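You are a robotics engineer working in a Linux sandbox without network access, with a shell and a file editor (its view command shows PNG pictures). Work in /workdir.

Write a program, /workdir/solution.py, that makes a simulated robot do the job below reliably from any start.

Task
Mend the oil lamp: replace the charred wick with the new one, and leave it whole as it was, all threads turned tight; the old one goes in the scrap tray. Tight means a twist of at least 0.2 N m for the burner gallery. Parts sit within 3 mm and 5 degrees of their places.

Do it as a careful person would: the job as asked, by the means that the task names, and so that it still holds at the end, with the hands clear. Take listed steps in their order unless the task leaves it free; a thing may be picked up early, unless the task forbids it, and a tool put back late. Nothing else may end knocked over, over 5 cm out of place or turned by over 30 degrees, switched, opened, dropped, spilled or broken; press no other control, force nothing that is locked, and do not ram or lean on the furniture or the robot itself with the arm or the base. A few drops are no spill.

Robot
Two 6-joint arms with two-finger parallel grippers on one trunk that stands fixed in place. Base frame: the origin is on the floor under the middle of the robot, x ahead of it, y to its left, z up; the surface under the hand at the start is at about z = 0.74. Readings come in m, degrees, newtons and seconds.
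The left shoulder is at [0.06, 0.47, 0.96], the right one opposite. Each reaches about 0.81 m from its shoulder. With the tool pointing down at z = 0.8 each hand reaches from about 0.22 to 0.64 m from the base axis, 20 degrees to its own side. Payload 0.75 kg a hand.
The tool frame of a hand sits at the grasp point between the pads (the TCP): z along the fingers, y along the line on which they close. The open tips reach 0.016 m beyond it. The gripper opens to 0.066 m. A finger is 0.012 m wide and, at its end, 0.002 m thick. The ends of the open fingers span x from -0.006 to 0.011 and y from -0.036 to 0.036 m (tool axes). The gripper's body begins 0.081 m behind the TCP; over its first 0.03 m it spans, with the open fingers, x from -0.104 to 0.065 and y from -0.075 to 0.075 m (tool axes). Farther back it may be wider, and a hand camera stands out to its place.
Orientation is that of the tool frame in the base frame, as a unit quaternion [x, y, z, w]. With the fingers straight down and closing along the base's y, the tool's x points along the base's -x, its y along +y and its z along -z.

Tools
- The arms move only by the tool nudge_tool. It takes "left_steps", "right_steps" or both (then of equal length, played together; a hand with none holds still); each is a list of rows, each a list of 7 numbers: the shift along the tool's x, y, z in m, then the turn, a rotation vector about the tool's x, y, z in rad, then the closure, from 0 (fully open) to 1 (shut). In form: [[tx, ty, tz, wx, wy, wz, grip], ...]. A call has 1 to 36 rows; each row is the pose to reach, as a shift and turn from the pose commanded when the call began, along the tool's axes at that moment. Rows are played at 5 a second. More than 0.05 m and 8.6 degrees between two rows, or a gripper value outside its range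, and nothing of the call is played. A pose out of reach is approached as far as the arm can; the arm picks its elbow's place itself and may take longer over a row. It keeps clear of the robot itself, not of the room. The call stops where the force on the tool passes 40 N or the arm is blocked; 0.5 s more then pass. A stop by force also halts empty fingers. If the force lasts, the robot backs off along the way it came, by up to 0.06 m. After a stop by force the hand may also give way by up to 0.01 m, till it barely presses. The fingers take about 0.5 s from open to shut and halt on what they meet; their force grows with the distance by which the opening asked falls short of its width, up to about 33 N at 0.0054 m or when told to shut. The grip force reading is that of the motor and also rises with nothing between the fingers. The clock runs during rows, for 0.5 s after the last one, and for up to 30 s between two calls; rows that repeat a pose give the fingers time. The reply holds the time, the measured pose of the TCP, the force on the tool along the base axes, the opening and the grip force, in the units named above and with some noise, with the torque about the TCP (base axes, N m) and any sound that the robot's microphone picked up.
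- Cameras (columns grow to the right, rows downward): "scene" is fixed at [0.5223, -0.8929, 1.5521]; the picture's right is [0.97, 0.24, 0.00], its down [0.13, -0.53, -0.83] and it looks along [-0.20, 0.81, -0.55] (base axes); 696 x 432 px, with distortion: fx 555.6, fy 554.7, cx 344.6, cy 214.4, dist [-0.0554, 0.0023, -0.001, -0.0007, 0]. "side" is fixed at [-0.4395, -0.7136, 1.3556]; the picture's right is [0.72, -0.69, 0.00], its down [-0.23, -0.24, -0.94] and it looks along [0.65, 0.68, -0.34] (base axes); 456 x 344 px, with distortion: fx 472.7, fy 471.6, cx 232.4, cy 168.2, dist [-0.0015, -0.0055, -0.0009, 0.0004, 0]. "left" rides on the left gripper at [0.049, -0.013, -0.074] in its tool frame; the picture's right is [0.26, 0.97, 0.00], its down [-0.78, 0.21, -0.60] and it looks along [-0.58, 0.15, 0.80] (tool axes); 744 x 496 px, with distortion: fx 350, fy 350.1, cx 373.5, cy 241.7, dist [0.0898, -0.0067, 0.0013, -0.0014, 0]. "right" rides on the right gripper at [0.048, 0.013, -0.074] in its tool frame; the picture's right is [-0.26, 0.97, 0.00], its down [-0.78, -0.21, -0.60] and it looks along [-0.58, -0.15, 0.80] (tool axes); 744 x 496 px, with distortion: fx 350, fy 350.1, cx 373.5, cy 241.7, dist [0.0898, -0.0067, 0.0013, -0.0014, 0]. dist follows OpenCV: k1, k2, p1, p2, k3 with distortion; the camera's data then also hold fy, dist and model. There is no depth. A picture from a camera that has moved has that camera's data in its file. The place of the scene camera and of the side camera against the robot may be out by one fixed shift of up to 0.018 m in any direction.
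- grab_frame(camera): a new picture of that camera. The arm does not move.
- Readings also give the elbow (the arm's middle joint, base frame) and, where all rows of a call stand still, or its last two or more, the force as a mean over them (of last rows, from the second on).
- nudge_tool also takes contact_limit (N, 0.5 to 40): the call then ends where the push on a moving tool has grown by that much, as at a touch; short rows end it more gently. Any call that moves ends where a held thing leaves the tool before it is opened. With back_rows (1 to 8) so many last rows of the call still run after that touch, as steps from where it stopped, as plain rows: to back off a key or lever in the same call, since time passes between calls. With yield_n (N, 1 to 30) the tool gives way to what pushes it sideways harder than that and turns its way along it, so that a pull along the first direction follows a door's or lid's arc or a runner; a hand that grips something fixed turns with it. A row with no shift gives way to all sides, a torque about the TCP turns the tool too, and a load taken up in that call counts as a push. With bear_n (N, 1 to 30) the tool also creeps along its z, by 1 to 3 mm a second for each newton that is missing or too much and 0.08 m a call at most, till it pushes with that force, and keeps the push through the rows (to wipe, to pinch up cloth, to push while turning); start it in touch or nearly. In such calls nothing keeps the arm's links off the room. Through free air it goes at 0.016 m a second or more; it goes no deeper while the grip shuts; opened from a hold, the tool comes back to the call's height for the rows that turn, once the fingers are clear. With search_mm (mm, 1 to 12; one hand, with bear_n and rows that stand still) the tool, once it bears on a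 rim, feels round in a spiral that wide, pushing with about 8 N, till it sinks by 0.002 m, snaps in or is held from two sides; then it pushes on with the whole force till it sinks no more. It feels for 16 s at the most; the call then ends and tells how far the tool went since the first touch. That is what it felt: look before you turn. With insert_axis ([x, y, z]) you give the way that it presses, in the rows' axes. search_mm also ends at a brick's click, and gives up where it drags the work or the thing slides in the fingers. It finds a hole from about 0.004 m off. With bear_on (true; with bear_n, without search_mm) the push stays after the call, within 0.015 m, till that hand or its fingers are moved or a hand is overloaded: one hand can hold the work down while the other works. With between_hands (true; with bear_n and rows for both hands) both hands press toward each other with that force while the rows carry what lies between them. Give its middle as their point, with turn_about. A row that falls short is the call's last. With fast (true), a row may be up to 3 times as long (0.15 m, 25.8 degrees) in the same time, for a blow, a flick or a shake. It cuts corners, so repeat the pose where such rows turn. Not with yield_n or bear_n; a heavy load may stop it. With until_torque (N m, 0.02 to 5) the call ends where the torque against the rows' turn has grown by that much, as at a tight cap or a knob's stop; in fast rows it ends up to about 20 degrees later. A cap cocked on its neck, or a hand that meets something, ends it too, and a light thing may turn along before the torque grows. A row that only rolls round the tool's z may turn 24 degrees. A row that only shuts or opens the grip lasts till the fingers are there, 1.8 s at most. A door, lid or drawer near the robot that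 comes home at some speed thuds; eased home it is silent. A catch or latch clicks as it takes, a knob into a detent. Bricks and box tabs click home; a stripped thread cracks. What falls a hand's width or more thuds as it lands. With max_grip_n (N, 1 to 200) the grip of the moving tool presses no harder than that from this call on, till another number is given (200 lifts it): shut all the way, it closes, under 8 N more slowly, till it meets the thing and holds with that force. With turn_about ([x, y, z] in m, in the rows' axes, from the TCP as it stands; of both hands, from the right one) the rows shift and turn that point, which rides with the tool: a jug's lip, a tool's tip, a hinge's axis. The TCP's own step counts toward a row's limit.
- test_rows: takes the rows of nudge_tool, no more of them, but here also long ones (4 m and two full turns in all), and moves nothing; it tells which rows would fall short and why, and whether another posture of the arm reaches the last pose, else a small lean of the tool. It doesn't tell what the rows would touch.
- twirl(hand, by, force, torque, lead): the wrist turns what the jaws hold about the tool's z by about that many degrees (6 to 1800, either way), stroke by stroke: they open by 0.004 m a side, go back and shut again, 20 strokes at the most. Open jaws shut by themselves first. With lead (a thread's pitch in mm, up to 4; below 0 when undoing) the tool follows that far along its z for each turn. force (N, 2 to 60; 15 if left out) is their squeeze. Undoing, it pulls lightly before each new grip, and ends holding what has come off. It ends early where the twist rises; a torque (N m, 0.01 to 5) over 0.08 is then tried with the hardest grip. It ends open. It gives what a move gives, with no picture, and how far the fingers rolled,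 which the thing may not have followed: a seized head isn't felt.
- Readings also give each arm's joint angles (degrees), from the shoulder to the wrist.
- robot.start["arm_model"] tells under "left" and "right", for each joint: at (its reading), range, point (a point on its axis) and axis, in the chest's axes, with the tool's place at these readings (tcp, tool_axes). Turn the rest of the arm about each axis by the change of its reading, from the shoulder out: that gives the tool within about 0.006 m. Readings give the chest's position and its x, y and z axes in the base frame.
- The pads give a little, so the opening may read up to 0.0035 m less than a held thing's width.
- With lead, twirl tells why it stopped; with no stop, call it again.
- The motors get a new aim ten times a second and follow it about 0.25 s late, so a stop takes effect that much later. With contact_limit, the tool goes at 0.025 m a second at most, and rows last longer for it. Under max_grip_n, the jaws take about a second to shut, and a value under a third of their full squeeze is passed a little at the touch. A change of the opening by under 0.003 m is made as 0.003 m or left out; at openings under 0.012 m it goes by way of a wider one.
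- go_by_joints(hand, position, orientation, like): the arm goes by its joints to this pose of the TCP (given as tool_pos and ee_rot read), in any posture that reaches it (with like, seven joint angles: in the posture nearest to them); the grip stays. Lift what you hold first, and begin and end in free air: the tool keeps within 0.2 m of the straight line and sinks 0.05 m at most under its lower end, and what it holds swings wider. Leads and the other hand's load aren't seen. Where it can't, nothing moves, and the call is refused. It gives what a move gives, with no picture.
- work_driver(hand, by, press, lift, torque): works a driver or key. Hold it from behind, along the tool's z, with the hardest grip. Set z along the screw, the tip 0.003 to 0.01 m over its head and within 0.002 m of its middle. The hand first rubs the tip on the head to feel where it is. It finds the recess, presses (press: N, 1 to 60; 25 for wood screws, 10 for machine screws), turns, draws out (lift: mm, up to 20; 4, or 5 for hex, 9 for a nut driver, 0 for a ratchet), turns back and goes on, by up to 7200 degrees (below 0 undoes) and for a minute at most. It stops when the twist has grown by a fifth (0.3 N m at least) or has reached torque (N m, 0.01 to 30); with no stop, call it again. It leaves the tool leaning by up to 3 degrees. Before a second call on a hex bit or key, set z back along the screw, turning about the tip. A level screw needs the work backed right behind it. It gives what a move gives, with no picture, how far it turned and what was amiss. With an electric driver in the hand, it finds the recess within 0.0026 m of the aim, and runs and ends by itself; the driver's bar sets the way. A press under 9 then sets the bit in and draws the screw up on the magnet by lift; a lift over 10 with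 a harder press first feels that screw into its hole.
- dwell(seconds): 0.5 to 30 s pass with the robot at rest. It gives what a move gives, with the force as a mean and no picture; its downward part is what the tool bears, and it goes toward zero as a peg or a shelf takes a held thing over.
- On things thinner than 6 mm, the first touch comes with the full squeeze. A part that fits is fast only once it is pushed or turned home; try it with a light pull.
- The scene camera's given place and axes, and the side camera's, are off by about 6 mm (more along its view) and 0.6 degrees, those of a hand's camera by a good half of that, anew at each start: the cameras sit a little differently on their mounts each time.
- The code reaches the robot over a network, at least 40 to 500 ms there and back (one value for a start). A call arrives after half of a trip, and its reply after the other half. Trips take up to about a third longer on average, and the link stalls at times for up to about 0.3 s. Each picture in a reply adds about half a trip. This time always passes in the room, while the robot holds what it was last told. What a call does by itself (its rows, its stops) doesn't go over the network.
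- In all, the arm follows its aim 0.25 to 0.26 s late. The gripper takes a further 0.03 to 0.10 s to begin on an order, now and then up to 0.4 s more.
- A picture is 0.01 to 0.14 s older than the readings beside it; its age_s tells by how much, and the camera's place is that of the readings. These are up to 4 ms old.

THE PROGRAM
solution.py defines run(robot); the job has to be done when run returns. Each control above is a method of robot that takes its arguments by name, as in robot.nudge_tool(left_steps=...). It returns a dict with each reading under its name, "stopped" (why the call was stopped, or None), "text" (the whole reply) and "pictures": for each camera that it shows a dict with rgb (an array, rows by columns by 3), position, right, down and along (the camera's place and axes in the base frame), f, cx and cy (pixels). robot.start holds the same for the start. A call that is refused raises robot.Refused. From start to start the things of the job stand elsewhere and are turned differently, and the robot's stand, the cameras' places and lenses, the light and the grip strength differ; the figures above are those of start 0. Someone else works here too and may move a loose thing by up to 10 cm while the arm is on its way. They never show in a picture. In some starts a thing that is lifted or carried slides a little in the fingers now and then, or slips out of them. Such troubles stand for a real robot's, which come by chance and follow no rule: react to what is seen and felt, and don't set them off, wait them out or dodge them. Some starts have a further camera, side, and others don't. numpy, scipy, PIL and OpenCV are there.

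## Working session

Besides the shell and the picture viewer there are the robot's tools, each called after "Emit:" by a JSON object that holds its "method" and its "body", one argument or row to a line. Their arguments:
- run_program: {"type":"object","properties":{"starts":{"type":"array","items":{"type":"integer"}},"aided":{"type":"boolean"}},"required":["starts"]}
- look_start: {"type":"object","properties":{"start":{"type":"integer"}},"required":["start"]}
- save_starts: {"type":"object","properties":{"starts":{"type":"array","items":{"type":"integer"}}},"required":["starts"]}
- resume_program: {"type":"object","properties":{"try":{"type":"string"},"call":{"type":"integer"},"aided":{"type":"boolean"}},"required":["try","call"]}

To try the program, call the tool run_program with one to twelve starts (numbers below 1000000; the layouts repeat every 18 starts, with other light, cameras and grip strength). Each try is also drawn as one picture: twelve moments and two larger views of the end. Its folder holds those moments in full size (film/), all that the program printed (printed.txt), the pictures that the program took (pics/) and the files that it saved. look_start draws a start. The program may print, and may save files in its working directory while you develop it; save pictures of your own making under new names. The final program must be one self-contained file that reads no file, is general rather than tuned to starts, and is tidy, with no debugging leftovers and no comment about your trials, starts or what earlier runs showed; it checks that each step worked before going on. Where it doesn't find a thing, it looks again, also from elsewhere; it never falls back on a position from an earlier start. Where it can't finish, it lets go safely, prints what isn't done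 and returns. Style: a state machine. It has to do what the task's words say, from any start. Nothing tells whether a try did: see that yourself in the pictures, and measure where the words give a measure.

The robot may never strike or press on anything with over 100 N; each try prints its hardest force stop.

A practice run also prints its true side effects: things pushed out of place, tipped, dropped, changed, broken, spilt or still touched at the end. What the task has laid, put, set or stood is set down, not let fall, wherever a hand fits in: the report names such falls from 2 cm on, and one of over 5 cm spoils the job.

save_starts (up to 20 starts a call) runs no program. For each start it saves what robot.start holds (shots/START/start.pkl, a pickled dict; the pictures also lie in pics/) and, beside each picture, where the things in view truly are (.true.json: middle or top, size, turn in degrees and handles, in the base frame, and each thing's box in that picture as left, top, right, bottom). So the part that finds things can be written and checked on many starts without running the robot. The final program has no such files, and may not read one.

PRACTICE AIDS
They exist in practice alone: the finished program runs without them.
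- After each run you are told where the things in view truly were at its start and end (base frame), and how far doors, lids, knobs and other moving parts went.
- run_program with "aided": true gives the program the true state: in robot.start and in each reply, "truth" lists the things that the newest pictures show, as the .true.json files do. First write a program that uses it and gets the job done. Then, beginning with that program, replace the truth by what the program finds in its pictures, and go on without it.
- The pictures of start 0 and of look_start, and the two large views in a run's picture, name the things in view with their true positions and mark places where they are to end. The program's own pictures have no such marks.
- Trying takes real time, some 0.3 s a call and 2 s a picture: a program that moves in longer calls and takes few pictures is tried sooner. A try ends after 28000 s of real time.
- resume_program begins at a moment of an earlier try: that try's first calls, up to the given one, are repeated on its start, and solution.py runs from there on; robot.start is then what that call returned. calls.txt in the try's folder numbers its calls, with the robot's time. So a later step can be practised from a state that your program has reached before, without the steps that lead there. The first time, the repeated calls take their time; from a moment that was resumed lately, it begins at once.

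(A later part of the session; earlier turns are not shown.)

Emit:
{"method": "run_program", "body": {
  "starts": [101,102,103,104,105,106,107,108],
  "aided": true
}}

```text
start 101: the program ran to its end; ended at 764 s after 402 calls; force stops 0; side effects: none; picture: runs/038_start101/film.png
truly, at the start (base frame, m): new wick middle [0.337, 0.012, 0.772], turned -130.0 degrees; wick tube middle [0.41, 0.125, 0.862], turned -90.0 degrees; flame spreader middle [0.41, 0.125, 0.882], turned -90.0 degrees; lamp chimney middle [0.41, 0.125, 0.926], turned -90.0 degrees; burner gallery middle [0.41, 0.125, 0.856], turned -90.0 degrees; charred wick middle [0.41, 0.125, 0.864], turned -90.0 degrees; lamp scrap top [0.356, -0.104, 0.756], turned 65.0 degrees; scrap tray middle [0.356, -0.104, 0.761], turned 65.0 degrees; oil lamp middle [0.41, 0.125, 0.816], turned -90.0 degrees; parts board middle [0.37, 0.125, 0.746], turned -90.0 degrees; leaflet middle [0.647, 0.099, 0.873], turned -93.0 degrees
truly, at the end (base frame, m): new wick middle [0.408, 0.125, 0.864], turned -118.0 degrees; wick tube middle [0.408, 0.125, 0.862], turned -92.0 degrees; flame spreader middle [0.408, 0.126, 0.882], turned -91.0 degrees; lamp chimney middle [0.408, 0.125, 0.926], turned -90.0 degrees; burner gallery middle [0.408, 0.126, 0.856], turned 17.0 degrees; charred wick middle [0.356, -0.107, 0.776], turned -108.0 degrees; lamp scrap top [0.356, -0.104, 0.756], turned 65.0 degrees; oil lamp middle [0.408, 0.126, 0.816], turned -91.0 degrees; parts board middle [0.37, 0.125, 0.746], turned -90.0 degrees
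calls 402 time 763.5 cpu 42

start 102: the program ran to its end; ended at 1175 s after 629 calls; force stops 0; side effects: none; picture: runs/038_start102/film.png
truly, at the start (base frame, m): new wick middle [0.289, -0.011, 0.772], turned -152.0 degrees; wick tube middle [0.36, 0.125, 0.862], turned -90.0 degrees; flame spreader middle [0.36, 0.125, 0.882], turned -90.0 degrees; lamp chimney middle [0.36, 0.125, 0.926], turned -90.0 degrees; burner gallery middle [0.36, 0.125, 0.856], turned -90.0 degrees; charred wick middle [0.36, 0.125, 0.864], turned -90.0 degrees; lamp scrap top [0.39, -0.125, 0.756], turned -90.0 degrees; oil lamp middle [0.36, 0.125, 0.816], turned -90.0 degrees; scrap tray middle [0.39, -0.125, 0.761], turned -90.0 degrees; parts board middle [0.32, 0.125, 0.746], turned -90.0 degrees; leaflet middle [0.589, 0.136, 0.873], turned -92.0 degrees
truly, at the end (base frame, m): new wick middle [0.355, 0.123, 0.864], turned -137.0 degrees; wick tube middle [0.356, 0.123, 0.862], turned -83.0 degrees; flame spreader middle [0.355, 0.124, 0.882], turned -43.0 degrees; lamp chimney middle [0.355, 0.124, 0.926], turned -95.0 degrees; burner gallery middle [0.356, 0.124, 0.856], turned 32.0 degrees; charred wick middle [0.391, -0.128, 0.776], turned -110.0 degrees; lamp scrap top [0.39, -0.125, 0.756], turned -90.0 degrees; oil lamp middle [0.356, 0.124, 0.816], turned -94.0 degrees; scrap tray middle [0.39, -0.125, 0.761], turned -90.0 degrees; parts board middle [0.32, 0.125, 0.746], turned -90.0 degrees
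DROPPED flame spreader call 117
set_down: the left arm was stopped: the held thing left the tool
DROPPED wick tube call 171
lift: the left arm was stopped: the held thing left the tool
loosen: the wick clings in its tube
loosen: the wick clings in its tube
the wick has come along with its tube, which goes back
loosen: the wick clings in its tube
DROPPED burner gallery call 498
insert: the left arm was stopped: the held thing left the tool
insert: the left arm was stopped: stopped in row 7 (left hand): the held thing left the tool; the commanded pose is now the measured one
calls 629 time 1174.5 cpu 105

start 103: the program ran to its end; ended at 1038 s after 550 calls; force stops 0; side effects: none; picture: runs/038_start103/film.png
truly, at the start (base frame, m): new wick middle [0.338, -0.011, 0.772], turned -99.0 degrees; wick tube middle [0.36, 0.125, 0.862], turned -90.0 degrees; flame spreader middle [0.36, 0.125, 0.882], turned -90.0 degrees; lamp chimney middle [0.36, 0.125, 0.926], turned -90.0 degrees; burner gallery middle [0.36, 0.125, 0.856], turned -90.0 degrees; charred wick middle [0.36, 0.125, 0.864], turned -90.0 degrees; lamp scrap top [0.39, -0.125, 0.756], turned -90.0 degrees; scrap tray middle [0.39, -0.125, 0.761], turned -90.0 degrees; oil lamp middle [0.36, 0.125, 0.816], turned -90.0 degrees; parts board middle [0.32, 0.125, 0.746], turned -90.0 degrees; leaflet middle [0.593, 0.177, 0.873], turned -92.0 degrees
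truly, at the end (base frame, m): new wick middle [0.36, 0.125, 0.864], turned -103.0 degrees; wick tube middle [0.36, 0.125, 0.862], turned -73.0 degrees; flame spreader middle [0.36, 0.125, 0.882], turned -176.0 degrees; lamp chimney middle [0.36, 0.125, 0.926], turned -93.0 degrees; burner gallery middle [0.36, 0.125, 0.856], turned 35.0 degrees; charred wick middle [0.391, -0.125, 0.776], turned -120.0 degrees; lamp scrap top [0.39, -0.126, 0.756], turned -90.0 degrees; oil lamp middle [0.36, 0.125, 0.816], turned -90.0 degrees; parts board middle [0.32, 0.125, 0.746], turned -90.0 degrees; scrap tray middle [0.39, -0.126, 0.761], turned -90.0 degrees
DROPPED wick tube call 145
lift: the left arm was stopped: the held thing left the tool
DROPPED wick tube call 268
insert: the left arm was stopped: the held thing left the tool
insert: the flame spreader does not go into its place
calls 550 time 1038.4 cpu 56

start 104: the program ran to its end; ended at 931 s after 505 calls; force stops 0; side effects: none; picture: runs/038_start104/film.png
truly, at the start (base frame, m): new wick middle [0.395, -0.025, 0.772], turned 18.0 degrees; wick tube middle [0.41, 0.125, 0.862], turned -90.0 degrees; flame spreader middle [0.41, 0.125, 0.882], turned -90.0 degrees; lamp chimney middle [0.41, 0.125, 0.926], turned -90.0 degrees; burner gallery middle [0.41, 0.125, 0.856], turned -90.0 degrees; charred wick middle [0.41, 0.125, 0.864], turned -90.0 degrees; lamp scrap top [0.44, -0.125, 0.756], turned -90.0 degrees; oil lamp middle [0.41, 0.125, 0.816], turned -90.0 degrees; parts board middle [0.37, 0.125, 0.746], turned -90.0 degrees; scrap tray middle [0.44, -0.125, 0.761], turned -90.0 degrees; leaflet middle [0.648, 0.141, 0.873], turned -89.0 degrees
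truly, at the end (base frame, m): new wick middle [0.411, 0.126, 0.864], turned 62.0 degrees; wick tube middle [0.411, 0.126, 0.862], turned -99.0 degrees; flame spreader middle [0.41, 0.126, 0.882], turned -91.0 degrees; lamp chimney middle [0.411, 0.125, 0.926], turned -90.0 degrees; burner gallery middle [0.41, 0.126, 0.856], turned 36.0 degrees; charred wick middle [0.441, -0.124, 0.776], turned -117.0 degrees; lamp scrap top [0.44, -0.125, 0.756], turned -90.0 degrees; oil lamp middle [0.41, 0.126, 0.816], turned -90.0 degrees; parts board middle [0.37, 0.125, 0.746], turned -90.0 degrees
DROPPED flame spreader call 121
lift: the left arm was stopped: the held thing left the tool
DROPPED charred wick call 199
lift: the left arm was stopped: the held thing left the tool
DROPPED new wick call 245
insert: the left arm was stopped: the held thing left the tool
calls 505 time 930.7 cpu 56

start 105: the program ran to its end; ended at 1198 s after 433 calls; force stops 0; side effects: none; picture: runs/038_start105/film.png
truly, at the start (base frame, m): new wick middle [0.359, -0.021, 0.772], turned -134.0 degrees; wick tube middle [0.36, 0.125, 0.862], turned -90.0 degrees; flame spreader middle [0.36, 0.125, 0.882], turned -90.0 degrees; lamp chimney middle [0.36, 0.125, 0.926], turned -90.0 degrees; burner gallery middle [0.36, 0.125, 0.856], turned -90.0 degrees; charred wick middle [0.36, 0.125, 0.864], turned -90.0 degrees; lamp scrap top [0.39, -0.125, 0.756], turned -90.0 degrees; oil lamp middle [0.36, 0.125, 0.816], turned -90.0 degrees; scrap tray middle [0.39, -0.125, 0.761], turned -90.0 degrees; parts board middle [0.32, 0.125, 0.746], turned -90.0 degrees; leaflet middle [0.587, 0.146, 0.873], turned -90.0 degrees
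truly, at the end (base frame, m): new wick middle [0.359, -0.021, 0.772], turned -134.0 degrees; wick tube middle [0.361, 0.123, 0.862], turned -89.0 degrees; flame spreader middle [0.36, 0.124, 0.882], turned -90.0 degrees; lamp chimney middle [0.331, 0.246, 0.822], turned -86.0 degrees; burner gallery middle [0.444, 0.183, 0.781], turned 168.0 degrees; charred wick middle [0.36, 0.124, 0.864], turned -90.0 degrees; lamp scrap top [0.39, -0.125, 0.756], turned -90.0 degrees; oil lamp middle [0.36, 0.125, 0.816], turned -90.0 degrees; parts board middle [0.32, 0.125, 0.746], turned -90.0 degrees; scrap tray middle [0.39, -0.125, 0.761], turned -90.0 degrees
DROPPED burner gallery call 95
set_down: the left arm was stopped: the held thing left the tool
search: the burner gallery is not found
search: the burner gallery is not found
search: the burner gallery is not found
search: the burner gallery is not found
not done: the charred wick is not in its place
not done: the new wick is not in its place
not done: the burner gallery is not in its place
not done: the chimney is not in its place
calls 433 time 1197.7 cpu 124

start 106: the program ran to its end; ended at 723 s after 376 calls; force stops 0; side effects: none; picture: runs/038_start106/film.png
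truly, at the start (base frame, m): new wick middle [0.34, -0.051, 0.772], turned 127.0 degrees; wick tube middle [0.41, 0.075, 0.862], turned -90.0 degrees; flame spreader middle [0.41, 0.075, 0.882], turned -90.0 degrees; lamp chimney middle [0.41, 0.075, 0.926], turned -90.0 degrees; burner gallery middle [0.41, 0.075, 0.856], turned -90.0 degrees; charred wick middle [0.41, 0.075, 0.864], turned -90.0 degrees; lamp scrap top [0.443, -0.128, 0.756], turned 97.0 degrees; oil lamp middle [0.41, 0.075, 0.816], turned -90.0 degrees; scrap tray middle [0.443, -0.128, 0.761], turned 97.0 degrees; parts board middle [0.37, 0.075, 0.746], turned -90.0 degrees; leaflet middle [0.643, 0.063, 0.873], turned -88.0 degrees
truly, at the end (base frame, m): new wick middle [0.405, 0.079, 0.864], turned 140.0 degrees; wick tube middle [0.404, 0.079, 0.862], turned -90.0 degrees; flame spreader middle [0.404, 0.079, 0.882], turned -90.0 degrees; lamp chimney middle [0.404, 0.08, 0.926], turned -92.0 degrees; burner gallery middle [0.404, 0.08, 0.856], turned 32.0 degrees; charred wick middle [0.442, -0.129, 0.776], turned -121.0 degrees; lamp scrap top [0.443, -0.128, 0.756], turned 97.0 degrees; oil lamp middle [0.404, 0.08, 0.816], turned -94.0 degrees
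calls 376 time 723.1 cpu 42

start 107: the program ran to its end; ended at 5138 s after 834 calls; force stops 0; side effects: lamp font was pushed out of place; lamp chimney is still touched; picture: runs/038_start107/film.png
truly, at the start (base frame, m): new wick middle [0.391, 0.026, 0.772], turned 16.0 degrees; wick tube middle [0.41, 0.175, 0.862], turned -90.0 degrees; flame spreader middle [0.41, 0.175, 0.882], turned -90.0 degrees; lamp chimney middle [0.41, 0.175, 0.926], turned -90.0 degrees; burner gallery middle [0.41, 0.175, 0.856], turned -90.0 degrees; charred wick middle [0.41, 0.175, 0.864], turned -90.0 degrees; lamp scrap top [0.44, -0.075, 0.756], turned -90.0 degrees; oil lamp middle [0.41, 0.175, 0.816], turned -90.0 degrees; parts board middle [0.37, 0.175, 0.746], turned -90.0 degrees; scrap tray middle [0.44, -0.075, 0.761], turned -90.0 degrees; leaflet middle [0.63, 0.175, 0.873], turned -90.0 degrees
truly, at the end (base frame, m): new wick middle [0.391, -0.03, 0.864], turned 71.0 degrees; wick tube middle [0.391, -0.03, 0.862], turned -50.0 degrees; flame spreader middle [0.391, -0.031, 0.882], turned -51.0 degrees; lamp chimney middle [0.198, 0.17, 0.768], turned 158.0 degrees; burner gallery middle [0.391, -0.031, 0.856], turned 67.0 degrees; charred wick middle [0.475, -0.117, 0.776], turned -116.0 degrees; lamp scrap top [0.475, -0.118, 0.756], turned -71.0 degrees; parts board middle [0.373, 0.175, 0.746], turned -90.0 degrees
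DROPPED new wick call 196
insert: the left arm was stopped: the held thing left the tool
DROPPED chimney call 380
insert: the left arm was stopped: the held thing left the tool
the chimney is hard to make out in the fingers
search: the chimney is not found
search: the chimney is not found
search: the chimney is not found
search: the chimney is not found
not done: the chimney is not in its place
calls 834 time 5137.9 cpu 3545

start 108: the program ran to its end; ended at 2622 s after 875 calls; force stops 0; side effects: none; picture: runs/038_start108/film.png
truly, at the start (base frame, m): new wick middle [0.366, 0.013, 0.772], turned 107.0 degrees; wick tube middle [0.36, 0.125, 0.862], turned -90.0 degrees; flame spreader middle [0.36, 0.125, 0.882], turned -90.0 degrees; lamp chimney middle [0.36, 0.125, 0.926], turned -90.0 degrees; burner gallery middle [0.36, 0.125, 0.856], turned -90.0 degrees; charred wick middle [0.36, 0.125, 0.864], turned -90.0 degrees; lamp scrap top [0.39, -0.125, 0.756], turned -90.0 degrees; scrap tray middle [0.39, -0.125, 0.761], turned -90.0 degrees; oil lamp middle [0.36, 0.125, 0.816], turned -90.0 degrees; parts board middle [0.32, 0.125, 0.746], turned -90.0 degrees; leaflet middle [0.589, 0.157, 0.873], turned -89.0 degrees
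truly, at the end (base frame, m): new wick middle [0.36, 0.124, 0.864], turned 113.0 degrees; wick tube middle [0.359, 0.124, 0.862], turned 170.0 degrees; flame spreader middle [0.187, 0.309, 0.768], turned -132.0 degrees; lamp chimney middle [0.362, 0.259, 0.822], turned -77.0 degrees; burner gallery middle [0.333, 0.378, 0.768], turned 28.0 degrees; charred wick middle [0.401, -0.127, 0.776], turned -101.0 degrees; lamp scrap top [0.39, -0.125, 0.756], turned -90.0 degrees; oil lamp middle [0.36, 0.125, 0.816], turned -90.0 degrees; parts board middle [0.32, 0.125, 0.746], turned -90.0 degrees; scrap tray middle [0.39, -0.125, 0.761], turned -90.0 degrees
DROPPED new wick call 195
insert: the left arm was stopped: the held thing left the tool
grasp: the wick tube is not where it was
DROPPED flame spreader call 291
insert: the left arm was stopped: the held thing left the tool
search: the flame spreader is not found
grasp: the flame spreader is not where it was
grasp: the flame spreader is not where it was
search: the flame spreader is not found
search: the flame spreader is not found
search: the flame spreader is not found
not done: the flame spreader is not in its place
not done: the burner gallery is not in its place
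not done: the chimney is not in its place
calls 875 time 2621.5 cpu 839
```

```bash
cd /workdir; W=160 dev/lg 038_start107 379 425 | grep -v 'go z\|lower\| cal ok' | sed "s/WHERE.*\(('lamp chimney'[^)]*)\).*/\1/" | cut -c1-150 | awk '!/ fit /||c++%3==0' | head -50; grep truth runs/038_start107/log.txt | awk '$1>375' | awk '{k=$5 $6} k!=p{print; p=k}' | head
```

```text
380 745 DROPPED chimney foot at [-15.46 130.84 148.51]
380 745 !! Trouble('the left arm was stopped: the held thing left the tool')
381 745 ('lamp chimney', 436, 421, 778, 97)
381 745 == recover chimney left lean 0 -> lamp
385 752 == search chimney left lean 0 -> lamp
387 756 locate chimney best q 0.80 mid [435.48 414.47 775.68] tilt 96 true [436.00 421.00 778.00] 97
387 756 spot chimney True [407.47 350.71 782.74]
389 774 fit chimney q 0.72 d [-0.94 -0.15 1.24] axis [22.96 52.14] rel lamp [4.67 182.89 31.98] err [-25.33 -63.11 53.98] tilt 97
389 774 == choose left lean 0 -> lamp
389 774 == grasp chimney left lean -53 -> mat
405 808 shut gap 38.1 grip 25.4 W [-2.68 -0.57 1.47 -0.02 0.09 -0.08]
405 808 == lift chimney left lean -53 -> mat
407 810 cal BAD mat 61/105 lamp 27/201 sur 1 dlamp [-0.19 0.03] local [-0.15 -0.00 0.12] lamp-mat [36.69 -0.37] n 1 err 
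407 810 cal BAD mat 61/100 lamp 33/199 sur 2 dlamp [-1.22 21.96] local [-0.14 -0.00 0.11] lamp-mat [36.69 -0.37] n 1 err 
407 810 fit chimney q 0.83 d [-1.44 1.53 3.19] axis [23.24 51.99] rel lamp [-5.14 507.58 47.73] in tool [-87.81 -1.91 73.02] err [-36.14 260.58 55.73]
407 810 == set_down chimney left lean -53 -> mat
410 822 cal BAD mat 58/90 lamp 0/82 sur 1 dlamp [0.02 0.01] local [0.06 0.10 -0.11] lamp-mat [53.63 -325.43] n 1 err 
410 822 cal BAD mat 58/90 lamp 0/82 sur 1 dlamp [0.02 0.01] local [0.06 0.10 -0.11] lamp-mat [53.63 -325.43] n 1 err 
410 822 fit chimney q 0.20 d [-8.49 3.31 1.13] axis [3.75 -2.30] rel lamp [-78.20 168.65 23.27] in tool [-83.77 5.40 76.90] err [-69.20 117.65 -3.73] 
410 822 fit chimney q 0.22 d [-8.46 -4.64 -8.22] axis [-4.73 -4.62] rel lamp [-66.61 167.67 15.00] in tool [-95.86 -1.71 74.23] err [-57.61 116.67 -12
410 822 fit chimney q 0.20 d [-8.84 4.70 3.61] axis [13.34 2.91] rel lamp [-98.26 158.01 27.75] in tool [-66.60 6.84 92.35] err [-89.26 107.01 0.75] t
410 822 fit chimney q 0.24 d [-5.27 -0.57 -7.15] axis [1.67 -1.76] rel lamp [-74.98 164.77 4.99] in tool [-98.69 -0.16 87.21] err [-65.98 113.77 -22.0
417 837 cal BAD mat 76/93 lamp 0/51 sur 1 dlamp [-0.02 -0.02] local [-0.06 0.10 -0.08] lamp-mat [53.63 -325.43] n 1 err 
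417 837 cal BAD mat 76/93 lamp 0/51 sur 1 dlamp [-0.02 -0.01] local [-0.06 0.10 -0.08] lamp-mat [53.63 -325.43] n 1 err 
417 837 fit chimney q 0.12 d [-0.04 -3.62 0.01] axis [0.03 -0.11] rel lamp [-33.84 32.58 0.01] err [155.16 -169.42 34.01] tilt 100
417 837 == search chimney left lean -53 -> mat
419 844 locate chimney best q 0.40 None true [198.00 171.00 769.00] 100
419 844 spot chimney False False
421 877 locate chimney best q 0.40 None true [198.00 171.00 770.00] 100
421 877 spot chimney False False
423 906 locate chimney best q 0.62 None true [198.00 171.00 770.00] 100
423 906 spot chimney False False
425 937 locate chimney best q 0.37 None true [198.00 171.00 770.00] 100
425 937 spot chimney False False
387   756        truth [('lamp', 406, 175, 816, -94), ('gallery', 406, 175, 856, 22)]
410   822        truth [('lamp', 384, -22, 817, -49), ('gallery', 385, -23, 857, 66)]
417   837        truth [('lamp', 387, -31, 816, -48), ('gallery', 387, -31, 856, 67)]
421   877        truth [('lamp', 388, -31, 816, -48), ('gallery', 388, -31, 856, 67)]
545  2154        truth [('lamp', 389, -31, 816, -48), ('gallery', 389, -31, 856, 67)]
679  3589        truth [('gallery', 390, -31, 856, 67)]
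814  5013        truth [('lamp', 391, -31, 816, -48), ('gallery', 391, -31, 856, 67)]
```

```bash
cd /workdir && cat build.sh && wc -l src/*.py && cat src/d_bench.py
```

```text
#!/bin/bash
cd /workdir
cat src/*.py "$@" > solution.py
if [ $# -gt 0 ]; then
  sed -i 's/^        agreed = (all(np.sum/        self.last = [(np.sum(agree \& kind), np.sum(kind)) for kind in (is_mat, ~is_mat)], change @ prior_info @ change, change\n&/' solution.py
fi
python3 -m py_compile solution.py && rm -rf __pycache__
  282 src/a_geom.py
  366 src/b_vision.py
  289 src/c_arm.py
  421 src/d_bench.py
  560 src/e_job.py
 1918 total


# ---------------------------------------------------------------- the bench

class Thing:
    """Something on the bench. It rests on another thing or is held by a hand, and moves with that."""

    def __init__(self, name, shape=None, bulk=()):
        self.name, self.shape = name, shape
        self.bulk = np.array(bulk, float).reshape(-1, 2) * MM      # upright cylinders round it: radius, height
        self.on, self.offset = None, None

    @property
    def pose(self):
        return self.offset if self.on is None else self.on.pose @ self.offset

    @property
    def middle(self):
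        return self.pose.apply(UP * self.bulk[:, 1].max() / 2)

    def put(self, on, pose):
        self.on, self.offset = on, on.pose.inv() @ pose


class Part(Thing):
    """A part of the lamp. Lengths are given in mm, angles in degrees.

    looks: a test of its colours; seat: the height of its foot in the lamp; entry: that height where its
    narrowest fit begins; grip: the height over its foot at which the pads take it; width: the opening that
    they then read; steady: the tilt from which it rocks back onto its foot; lamp_lean, mat_lean: how far
    the fingers may lean while they hold it upright in the lamp and on the mat."""
    PAD = np.array([2.0, 0, 8.0]) * MM      # the middle of the pads in the tool frame
    FROM_BELOW = 120 * DEG

    def __init__(self, name, shape, looks, seat, entry, grip, width, steady=32, lamp_lean=36, mat_lean=45):
        super().__init__(name, shape, [shape.radius / MM, shape.height / MM])
        self.looks = looks
        self.seat, self.entry, self.grip, self.width = seat * MM, entry * MM, grip * MM, width * MM
        self.steady, self.lamp_lean, self.mat_lean = steady * DEG, lamp_lean * DEG, mat_lean * DEG
        self.hull = np.vstack([circle_edges(shape.radius, z, 10 * MM).at for z in np.linspace(0, shape.height, 3)])

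    @property
    def top(self):
        return self.pose.p[2] + self.shape.foot_height(np.pi - self.pose.tilt)

    @property
    def falls(self):
        """The tilts at which it may come to rest when it falls over; the chimney may lean on something."""
        if self.shape is CHIMNEY:
            return np.array([55, 75, 95, 105]) * DEG
        return [np.pi] if self.shape is GALLERY else [self.shape.lying, np.pi]

    def held(self, lean):
        """Its pose in the tool frame when the fingers lean by that much against its axis.

        From below it is taken by its foot. The gallery's axis has to be the wrist's."""
        axes = tool_down(0, lean)
        grip = self.grip if abs(lean) < self.FROM_BELOW else max(4 * MM, self.shape.height / 12)
        return Pose(UP * grip - axes @ (self.PAD * [self.shape is not GALLERY, 1, 1]), axes).inv()

    @staticmethod
    def lean(held):
        return np.arctan2(held.R[2, 0], -held.R[2, 2])

    def opening(self, held):
        """How wide the fingers open to take it so. From the side they have to pass its flange."""
        lean = abs(self.lean(held))
        if lean < 40 * DEG:
            return min(self.width + 18 * MM, Hand.OPENING)
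        by_neck = self.shape is CHIMNEY and lean < self.FROM_BELOW
        return self.width + 12 * MM if by_neck else min(2 * self.shape.radius + 10 * MM, Hand.OPENING)

    def landing(self, held):
        """The tilt at which it is let go when so held: near enough to upright if that can be, else on its side."""
        left = max(abs(self.lean(held)) - self.mat_lean, 0)
        return np.sign(self.lean(held)) * (left if left < self.steady else max(left, self.shape.lying))


class Bench:
    """What is known of the board and the things on it, and one Kalman filter for the places of the mat and
    the lamp (its first five states) and the errors of both arms."""
    GOOD_FIT = 0.45                         # the share of its edges that shows a part where it should be,
    FAIR_FIT = 0.52                         # one that was just found, or the faint chimney aslant,
    CLEAR_FIT = 0.62                        # and any other that is found anywhere
    TURNS = np.array([0, 15, -15, 30, -30, 45, -45, 60, -60, 75, -75, 90, -90, 110, -110]) * DEG

    def __init__(self, hands):
        self.hands = hands
        self.mat = Thing("mat")
        self.lamp = Thing("lamp", LAMP, [(57, 64), (52, 82), (23, 95), (11, 128)])
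        self.tray = Thing("scrap tray", bulk=[(62, 18)])
        self.old_wick = Part("charred wick", WICK, sooty, seat=92, entry=128, grip=25, width=27.4)
        self.new_wick = Part("new wick", WICK, pale, seat=92, entry=128, grip=25, width=27.4)
        self.tube = Part("wick tube", TUBE, grey, seat=95, entry=132, grip=18, width=33.4)
        self.spreader = Part("flame spreader", SPREADER, brassy, seat=114, entry=128, grip=29, width=30.3, steady=6)
        self.gallery = Part("burner gallery", GALLERY, brassy, seat=87, entry=113, grip=12, width=55.5, lamp_lean=0)
        self.chimney = Part("chimney", CHIMNEY, glassy, seat=104, entry=120, grip=110, width=38, steady=6, mat_lean=62)
        self.burner = [self.tube, self.spreader, self.gallery, self.chimney]
        self.parts = [self.old_wick, self.new_wick] + self.burner
        for part in [self.old_wick] + self.burner:
            part.on, part.offset = self.lamp, Pose(UP * part.seat)
        self.state = np.zeros(5 + 18 * len(hands))
        self.cov = np.diag(np.r_[0.03, 0.15, 3 * DEG, 0.03, 0.03, np.tile(Hand.ERROR_SPREAD, len(hands))] ** 2)

    def known(self, without=()):
        return [thing for thing in [self.lamp, self.tray] + self.parts if thing.offset is not None
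                and thing not in without]

    def stack(self):
        """The parts that sit in the lamp, from the bottom up."""
        return [part for part in self.parts if part.on is self.lamp]

    def in_the_way(self, part):
        """The parts that have to come out of the lamp before this one can go in or come out."""
        return [other for other in self.stack() if other is not part
                and (other.shape is part.shape or self.parts.index(other) > self.parts.index(part))]

    def at_lamp(self, place):
        return apart(place, self.lamp.pose.p) < 30 * MM

    def seated(self, part):
        """Whether the part sits upright in its place in the lamp, or the gallery anywhere on its thread."""
        height = part.pose.p[2] - MAT_Z - part.seat
        return (apart(part.pose.p, self.lamp.pose.p) < 5 * MM and part.pose.upright
                and height < 3 * MM + THREAD_LENGTH * (part is self.gallery))

    def load(self, hand):
        return next((part for part in self.parts if part.on is hand), None)

    # ----- seeing

    def hidden_by(self, things):
        """A test for which points these things hide from an eye."""
        solids = [(thing.shape, thing.pose.inv()) for thing in things if thing.shape]

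        def hidden(points, eye):
            return np.any([np.zeros(len(points), bool)]
                          + [shape.hides(into.apply(points), into.apply(eye)) for shape, into in solids], 0)
        return hidden

    def adopt(self, state):
        self.state = state.copy()
        self.mat.offset = Pose(np.r_[state[:2], MAT_Z], rot(UP * state[2]))
        self.lamp.offset = Pose(np.r_[state[3:5], MAT_Z])
        for hand, error in zip(self.hands, self.state[5:].reshape(-1, 18)):
            hand.error = error

    def centre_mat(self, pictures):
        """Place the mat along its length by its colour, since a single picture may show neither of its ends."""
        mat = find_mat(pictures)
        if mat and abs(mat.p[1] - self.state[1]) > 15 * MM:
            self.adopt(np.r_[self.state[0], mat.p[1], self.state[2:]])

    def doubt_lamp(self, spread):
        self.cov[[3, 4], [3, 4]] += spread ** 2

    def calibrate(self, hand, pictures, rough=False, prior=None):
        """Correct the filter by the edges of the mat and the lamp in these pictures, all at once.

        Tells whether the edges are where they should be; if not, nothing changes."""
        before, size = (self.state, hand.local), len(self.state)
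        mean, cov = prior or (self.state, self.cov)
        own, extra = 5 + 18 * self.hands.index(hand) + np.arange(18), 6 * len(pictures)
        prior_info = block_diag(np.linalg.inv(cov), np.diag(np.tile(Hand.LOCAL_SPREAD, len(pictures)) ** -2.0))
        change, maps = np.r_[self.state - mean, np.zeros(extra)], np.zeros((len(pictures), 11, size + extra))
        maps[:, 6:, :5] = np.eye(5)
        for k, picture in enumerate(pictures):
            maps[k][:6, np.r_[own, size + 6 * k + np.arange(6)]] = hand.camera_jacobian(picture.q)
        coarse = list(np.repeat([40, 28, 20, 14, 10, 7, 5], 2)) if rough else []
        for stage, spread in enumerate(coarse + [7, 4, 2, 1, 1]):
            matches, wide = [], stage < len(coarse)
            for picture, hand.local, into in zip(pictures, change[size:].reshape(-1, 6), maps):
                hand.place(picture)
                jacobian, *rest = match_site(picture, self.mat.pose, self.lamp.pose,
                                             self.hidden_by(self.known([self.lamp])), spread, wide)
                matches.append((jacobian @ into, *rest))
            jacobian, offset, weight, is_mat = map(np.concatenate, zip(*matches))
            step, info = robust_step(jacobian, offset, weight, change, prior_info, spread * (1 if wide else 0.5))
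            change = change + step
            self.adopt(mean + change[:size])
        agree = (weight > 0) & (abs(offset) < 1)
        agreed = (all(np.sum(agree & kind) >= 0.3 * np.sum(kind) - 12 for kind in (is_mat, ~is_mat))
                  and change @ prior_info @ change < 100 + extra * 3)
        if agreed:
            self.cov, hand.local = np.linalg.inv(info)[:size, :size], change[-6:]
            self.cov[own, own] += Hand.ERROR_DRIFT ** 2
        else:
            self.adopt(before[0])
            hand.local = before[1]
        hand.place(pictures[-1])
        return agreed

    def look(self, hand):
        """Take a picture and find the hand's true pose by it. A lamp that has been moved is found again."""
        picture = hand.snapshot()
        if self.calibrate(hand, [picture]):
            return picture
        state, cov = self.state, self.cov.copy()
        for lamp in filter(None, [self.lamp.pose, find_lamp(picture, self.mat.pose)]):
            self.adopt(np.r_[state[:3], lamp.p[:2], state[5:]])
            self.doubt_lamp(20 * MM)
            if self.calibrate(hand, [picture], rough=True):
                break
            self.adopt(state)
            self.cov = cov.copy()
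        return picture

    def fit(self, part, picture, guess, slack, tilt):
        return fit_part(picture, part.shape, guess, np.array(slack) * MM, tilt * DEG, self.hidden_by(self.known([part])))

    def measure(self, part, picture, slack, tilt=0.2, needed=GOOD_FIT):
        """Correct a part's pose by the picture; tells whether it is seen about where it should be."""
        pose, quality = self.fit(part, picture, part.pose, slack, tilt)
        if quality >= needed:
            part.put(part.on, pose)
        return quality >= needed

    def check(self, part, picture):
        """Measure a part that is about to be taken, wherever the picture shows it; tells whether it does."""
        if not part.pose.upright:
            return self.measure(part, picture, (3, 3, 2), 2) or self.spot(part, picture)
        if part.on is self.lamp:
            return self.measure(part, picture, (1, 1, 0.5))
        return self.measure(part, picture, (3, 3, 0.3)) or self.spot(part, picture)

    def measure_held(self, part, picture):
        """Correct a held part's pose by the picture. It has mostly kept its place, but may have slid or swung."""
        pose, quality = self.fit(part, picture, part.pose, (0.7, 0.7, 1.5), 0.5)
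        fits = [(pose, quality + 0.05), self.fit(part, picture, part.pose, (2, 2, 3), 2)]
        if max(quality for _, quality in fits) < 0.62:
            pads, across = part.on.pose.apply(Part.PAD), part.on.pose.R[:, 1]
            fits += [self.fit(part, picture, part.pose.turned_about(pads, across * swing * DEG), (3, 3, 5), 2.5)
                     for swing in (0, -3, 3, -7, 7, -12, 12, -18, 18)]
            fits += [self.fit(part, picture, part.pose.raised(-slide * MM), (2, 2, 4), 2) for slide in (10, 18, 26)]
        pose, quality = max(fits, key=lambda fit: fit[1])
        if quality >= self.GOOD_FIT:
            part.put(part.on, pose)
        return quality >= self.GOOD_FIT

    def spot(self, thing, picture):
        """Look for the tray or a part, anywhere and in any pose; tells whether it is found."""
        pose = find_tray(picture) if thing is self.tray else self.locate(thing, picture)
        if pose:
            thing.put(self.lamp if self.at_lamp(pose.p) else self.mat, pose)
            if thing is self.old_wick and apart(thing.middle, self.tray.pose.p) < 35 * MM:
                thing.put(self.tray, pose)
        return pose is not None

    def locate(self, part, picture):
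        """The pose in which the picture clearly shows the part, or None."""
        best = None, 0.0
        for guesses, slack, tilt in self.guesses(part, picture):
            fits = [self.fit(part, picture, guess, slack, tilt) for guess in guesses]
            fits.sort(key=lambda fit: -fit[1])
            fits += [self.fit(part, picture, pose, slack / 2, tilt / 2) for pose, _ in fits[:4]]
            for pose, quality in fits:
                needed = self.FAIR_FIT if part is self.chimney and not pose.upright else self.CLEAR_FIT
                if quality > max(needed, best[1]) and self.plausible(part, pose, picture):
                    best = pose, quality
            if best[1] > 0.8:
                break
        return best[0]

    def guesses(self, part, picture):
        """Poses to try, with how far off they may be: standing on the board, caught in the lamp, fallen over."""
        shape, lamp = part.shape, self.lamp.pose.p
        places = self.mat.pose.apply(lattice(np.arange(-0.175, 0.18, 0.05), np.arange(-0.425, 0.43, 0.05), [0]))
        places[:, 2] = self.floor(places, 8 * MM)
        places, slack = places[picture.overlooks(places + UP * 15 * MM)], 1.5 + shape.height / MM / 50

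        def best(tilts, count):
            poses = likely_poses(picture, shape, places, 25 * MM, tilts)
            return islice((pose for pose in poses if self.plausible(part, pose, picture)), count)

        yield best([0.0], 4), slack * np.array([1, 1, 0.15]), 0.2
        if picture.overlooks(lamp + UP * part.seat) and not self.in_the_way(part):
            yield [Pose(lamp + UP * height) for height in (part.seat, part.entry)], np.array([1.5, 1.5, 2]), 0.5
            if part is not self.gallery:    # which fits the tube too closely to hang aslant on it
                yield [Pose(lamp + UP * (part.entry - 5 * MM), tilted(heading, tilt)) for heading, tilt
                       in lattice(np.arange(0, 360, 30), [11, 22, 33]) * DEG], np.array([6, 6, 4]), 3
        yield best(part.falls, 24), slack * np.array([1, 1, 1.4 if shape is CHIMNEY else 0.5]), 4

    def plausible(self, part, pose, picture):
        """Whether the part in this pose would be mostly in view, have its colours, and not be inside another thing."""
        points = part.shape.edges(pose.inv().apply(picture.pose.p), 3 * MM).placed(pose).at
        shown = picture.shows(points)
        if shown.mean() < 0.6:
            return False
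        uv, middle = picture.project(points[shown]), pose.apply(UP * part.shape.height / 2)
        inner = uv.mean(0) + (uv - uv.mean(0)) * np.resize([0.9, 0.75, 0.5, 0.85, 0.65], (len(uv), 1))
        if not (part is self.chimney and pose.tilt < 35 * DEG or part.looks(sample(picture.rgb, inner))):
            return False
        if self.at_lamp(pose.p):
            return pose.p[2] > MAT_Z + (part.seat - 4 * MM if pose.upright else part.entry - 12 * MM)
        others = self.known([part, self.tray])
        return (all(apart(middle, other.middle) > other.shape.radius + 0.4 * part.shape.radius for other in others)
                and self.hidden_by(others)(points, picture.pose.p).mean() < 0.3)

    def tray_surrounds(self, foot, picture):
        """Whether the picture shows the tray's red floor all round this place, as far as it shows it."""
        points = foot + circle_edges(30 * MM, 0, 3 * MM).at
        points = points[picture.shows(points) & ~self.hidden_by(self.known())(points, picture.pose.p)]
        return np.sum(~like_tray(sample(picture.rgb, picture.project(points)))) <= 0.2 * len(points)

    def wick_in_tube(self, picture, height):
        """Whether the charred wick blackens the bore of the held tube at this height."""
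        tube = self.tube.pose
        facing = bearing(tube.inv().apply(picture.pose.p)) + np.linspace(-0.6, 0.6, 9)
        wall, bore = (np.median(sample(picture.rgb, picture.project(tube.apply(swept(spot, facing)))))
                      for spot in ([17 * MM, 15 * MM], [-15.3 * MM, height]))
        return bore < 0.22 * wall

    # ----- keeping clear

    def clearance(self, poses, gap, load=None, without=(), tips=1.5 * MM):
        """The least room that the gripper, and the part that it holds, has at these poses of the tool.

        It has none if it is too near the floor; tips is the least height of the fingertips over that."""
        hull = gripper_hull(gap)
        over_floor = np.where(hull[:, 2] > -30 * MM, tips, 9 * MM)
        if load:
            hull, over_floor = np.vstack([hull, load.offset.apply(load.hull)]), np.r_[over_floor, [9 * MM] * len(load.hull)]
        points = np.array([pose.apply(hull) for pose in poses])
        return 0.0 if np.any(points[..., 2] - self.floor(points, 15 * MM) < over_floor) else self.room(points, without)

    def room(self, points, without):
        """How near these points come to the leaflet, the robot's stand, and the things that no hand holds."""
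        height = points[..., 2] - MAT_Z
        behind_board = MAT_HALF[0] + 25 * MM + 0.35 * height - self.mat.pose.inv().apply(points)[..., 0]
        room = [np.maximum(behind_board, height - BACKDROP_HEIGHT), np.max(points[..., ::2] - STAND_CORNER, -1)]
        for thing in self.known(without):
            if thing.on not in self.hands:
                own, lost = thing.pose.inv().apply(points), thing.on is None and thing in self.parts
                room += [np.maximum(apart(own, 0) - radius - 60 * MM * lost, abs(own[..., 2] - top / 2) - top / 2)
                         for radius, top in thing.bulk]
        return np.min(room)

    def floor(self, places, margin):
        """The height of the board at places that are within the margin of its mat, else that of the table."""
        return np.where(on_mat(self.mat.pose, places, -margin), MAT_Z, TABLE_Z)

    def rise(self, part, foot):
        """How far a part has to go straight up from this place before it can be carried."""
        if not self.at_lamp(foot):
            return 60 * MM
        top = max([MAT_Z + LAMP.height] + [other.top for other in self.stack() if other is not part])
        return max(top - foot[2], 0) + 15 * MM

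    def stance(self, hand, part, held, poses, strained, tips):
        """The best pose of the tool that has the part, so held, in one of these poses; or None.

        A strained one may have less room round it and the arm nearer to full stretch."""
        least, bend = (3 * MM, 24 * DEG) if strained else (6 * MM, 40 * DEG)
        foot, options = poses[0].p, []
        without = [part] + [thing for thing in self.known() if apart(foot, thing.pose.p) < 30 * MM]
        for pose in poses:
            tool, turn = pose @ held.inv(), abs(wrapped(pose.heading - hand.azimuth(foot)))
            room = self.clearance([tool], part.opening(held), without=without, tips=tips)
            if room > least and turn < 140 * DEG:
                options.append((min(room, 22 * MM) - turn * 8 * MM, tool))
        return next((tool for _, tool in sorted(options, key=lambda option: -option[0]) if hand.reaches(tool, bend)
                     and hand.reaches(tool.raised(self.rise(part, foot)), bend - 6 * DEG)), None)

    def to_take(self, hand, part, pose, lean, strained=False):
        """The stance that takes the part from this pose. Across a tilted one the fingers close level, unless strained."""
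        if np.sin(pose.tilt) < np.sin(5 * DEG):
            poses = [pose.facing(hand.azimuth(pose.p) + turn) for turn in self.TURNS]
        else:
            poses = [pose.facing(bearing(pose.R[:, 2]) + turn) @ Pose(R=rot(UP * spin * DEG))
                     for turn in (0, np.pi) for spin in ((0, 15, -15, 25, -25) if strained else (0,))]
        return self.stance(hand, part, part.held(lean), poses, strained, tips=1.5 * MM)

    def to_put(self, hand, part, held, place, strained=False):
        """The stance that puts the part, so held, down at this place."""
        poses = [part.shape.resting(place, heading, part.landing(held)) for heading in hand.azimuth(place) + self.TURNS]
        return self.stance(hand, part, held, poses, strained, tips=-5 * MM)

    def to_push(self, hand, part, step):
        """The pose from which the shut fingers push the part along the mat by this step, or None."""
        hull, way = part.pose.apply(part.hull), unit(step)
        rooms = [self.room(hull + share * step, [part]) for share in (0, 0.25, 0.5, 1)]
        if (min(rooms) < min(rooms[0], 0) - MM or not on_mat(self.mat.pose, part.middle + np.outer([0, 1], step)).all()
                or part is self.chimney and part.pose.upright):
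            return None
        along = abs(way @ part.pose.R[:, 2])
        reach = min(part.shape.height / 2 / (along + 1e-3), part.shape.radius / np.sqrt(1.001 - along ** 2))
        behind = np.r_[(part.middle - way * reach)[:2], MAT_Z + 6 * MM]
        for lean, turn in lattice(np.array([0, 20, 36]) * DEG, self.TURNS):
            axes = tool_down(hand.azimuth(behind) + turn, lean)
            starts = (Pose(behind - way * back * MM - axes @ FINGERTIP, axes) for back in (10, 18, 26))
            start = next((pose for pose in starts if self.clearance([pose], 0) > 4 * MM), None)
            stroke = start and [start.raised(40 * MM), start, start.shifted(step / 2), start.shifted(step)]
            if stroke and self.clearance(stroke, 0, without=[part]) > 4 * MM and all(map(hand.reaches, stroke)):
                return start
        return None

    def route(self, hand, goal):
        """Waypoints that take the hand up, across and down to the goal, no higher than is safe; or None.

        Where it cannot go straight across, it goes by way of a place above the board."""
        gap, load = hand.gap, self.load(hand)

        def free(pose):
            return self.clearance([pose], gap, load) > 10 * MM and hand.reaches(pose, 15 * DEG)

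        def open_between(a, b):
            way = [a.plus(b.minus(a) * share) for share in np.linspace(0, 1, 21)]
            return all(self.clearance(some, gap, load) > 14 * MM for some in (way[3:-1:4], way[2:-2])) and hand.passes(way)

        ups, overs = (list(filter(free, map(end.raised, np.arange(0, 0.27, 0.015)))) for end in (hand.pose, goal))
        for up, over in sorted(product(ups, overs), key=lambda ends: np.sort([end.p[2] for end in ends]) @ [1, 2.5]):
            if open_between(up, over):
                return [up, over, goal]
        places = self.mat.pose.apply(lattice([-0.12, -0.05, 0.02], np.arange(-0.2, 0.21, 0.1), [0.22, 0.3]))
        for place in sorted(places, key=lambda p: np.linalg.norm(p - hand.pose.p) + np.linalg.norm(p - goal.p)):
            via = Pose(place, tool_down(hand.azimuth(place)))
            up = free(via) and next((pose for pose in ups[::2] if open_between(pose, via)), None)
            over = up and next((pose for pose in overs[::2] if open_between(via, pose)), None)
            if over:
                return [up, via, over, goal]
        return None
```

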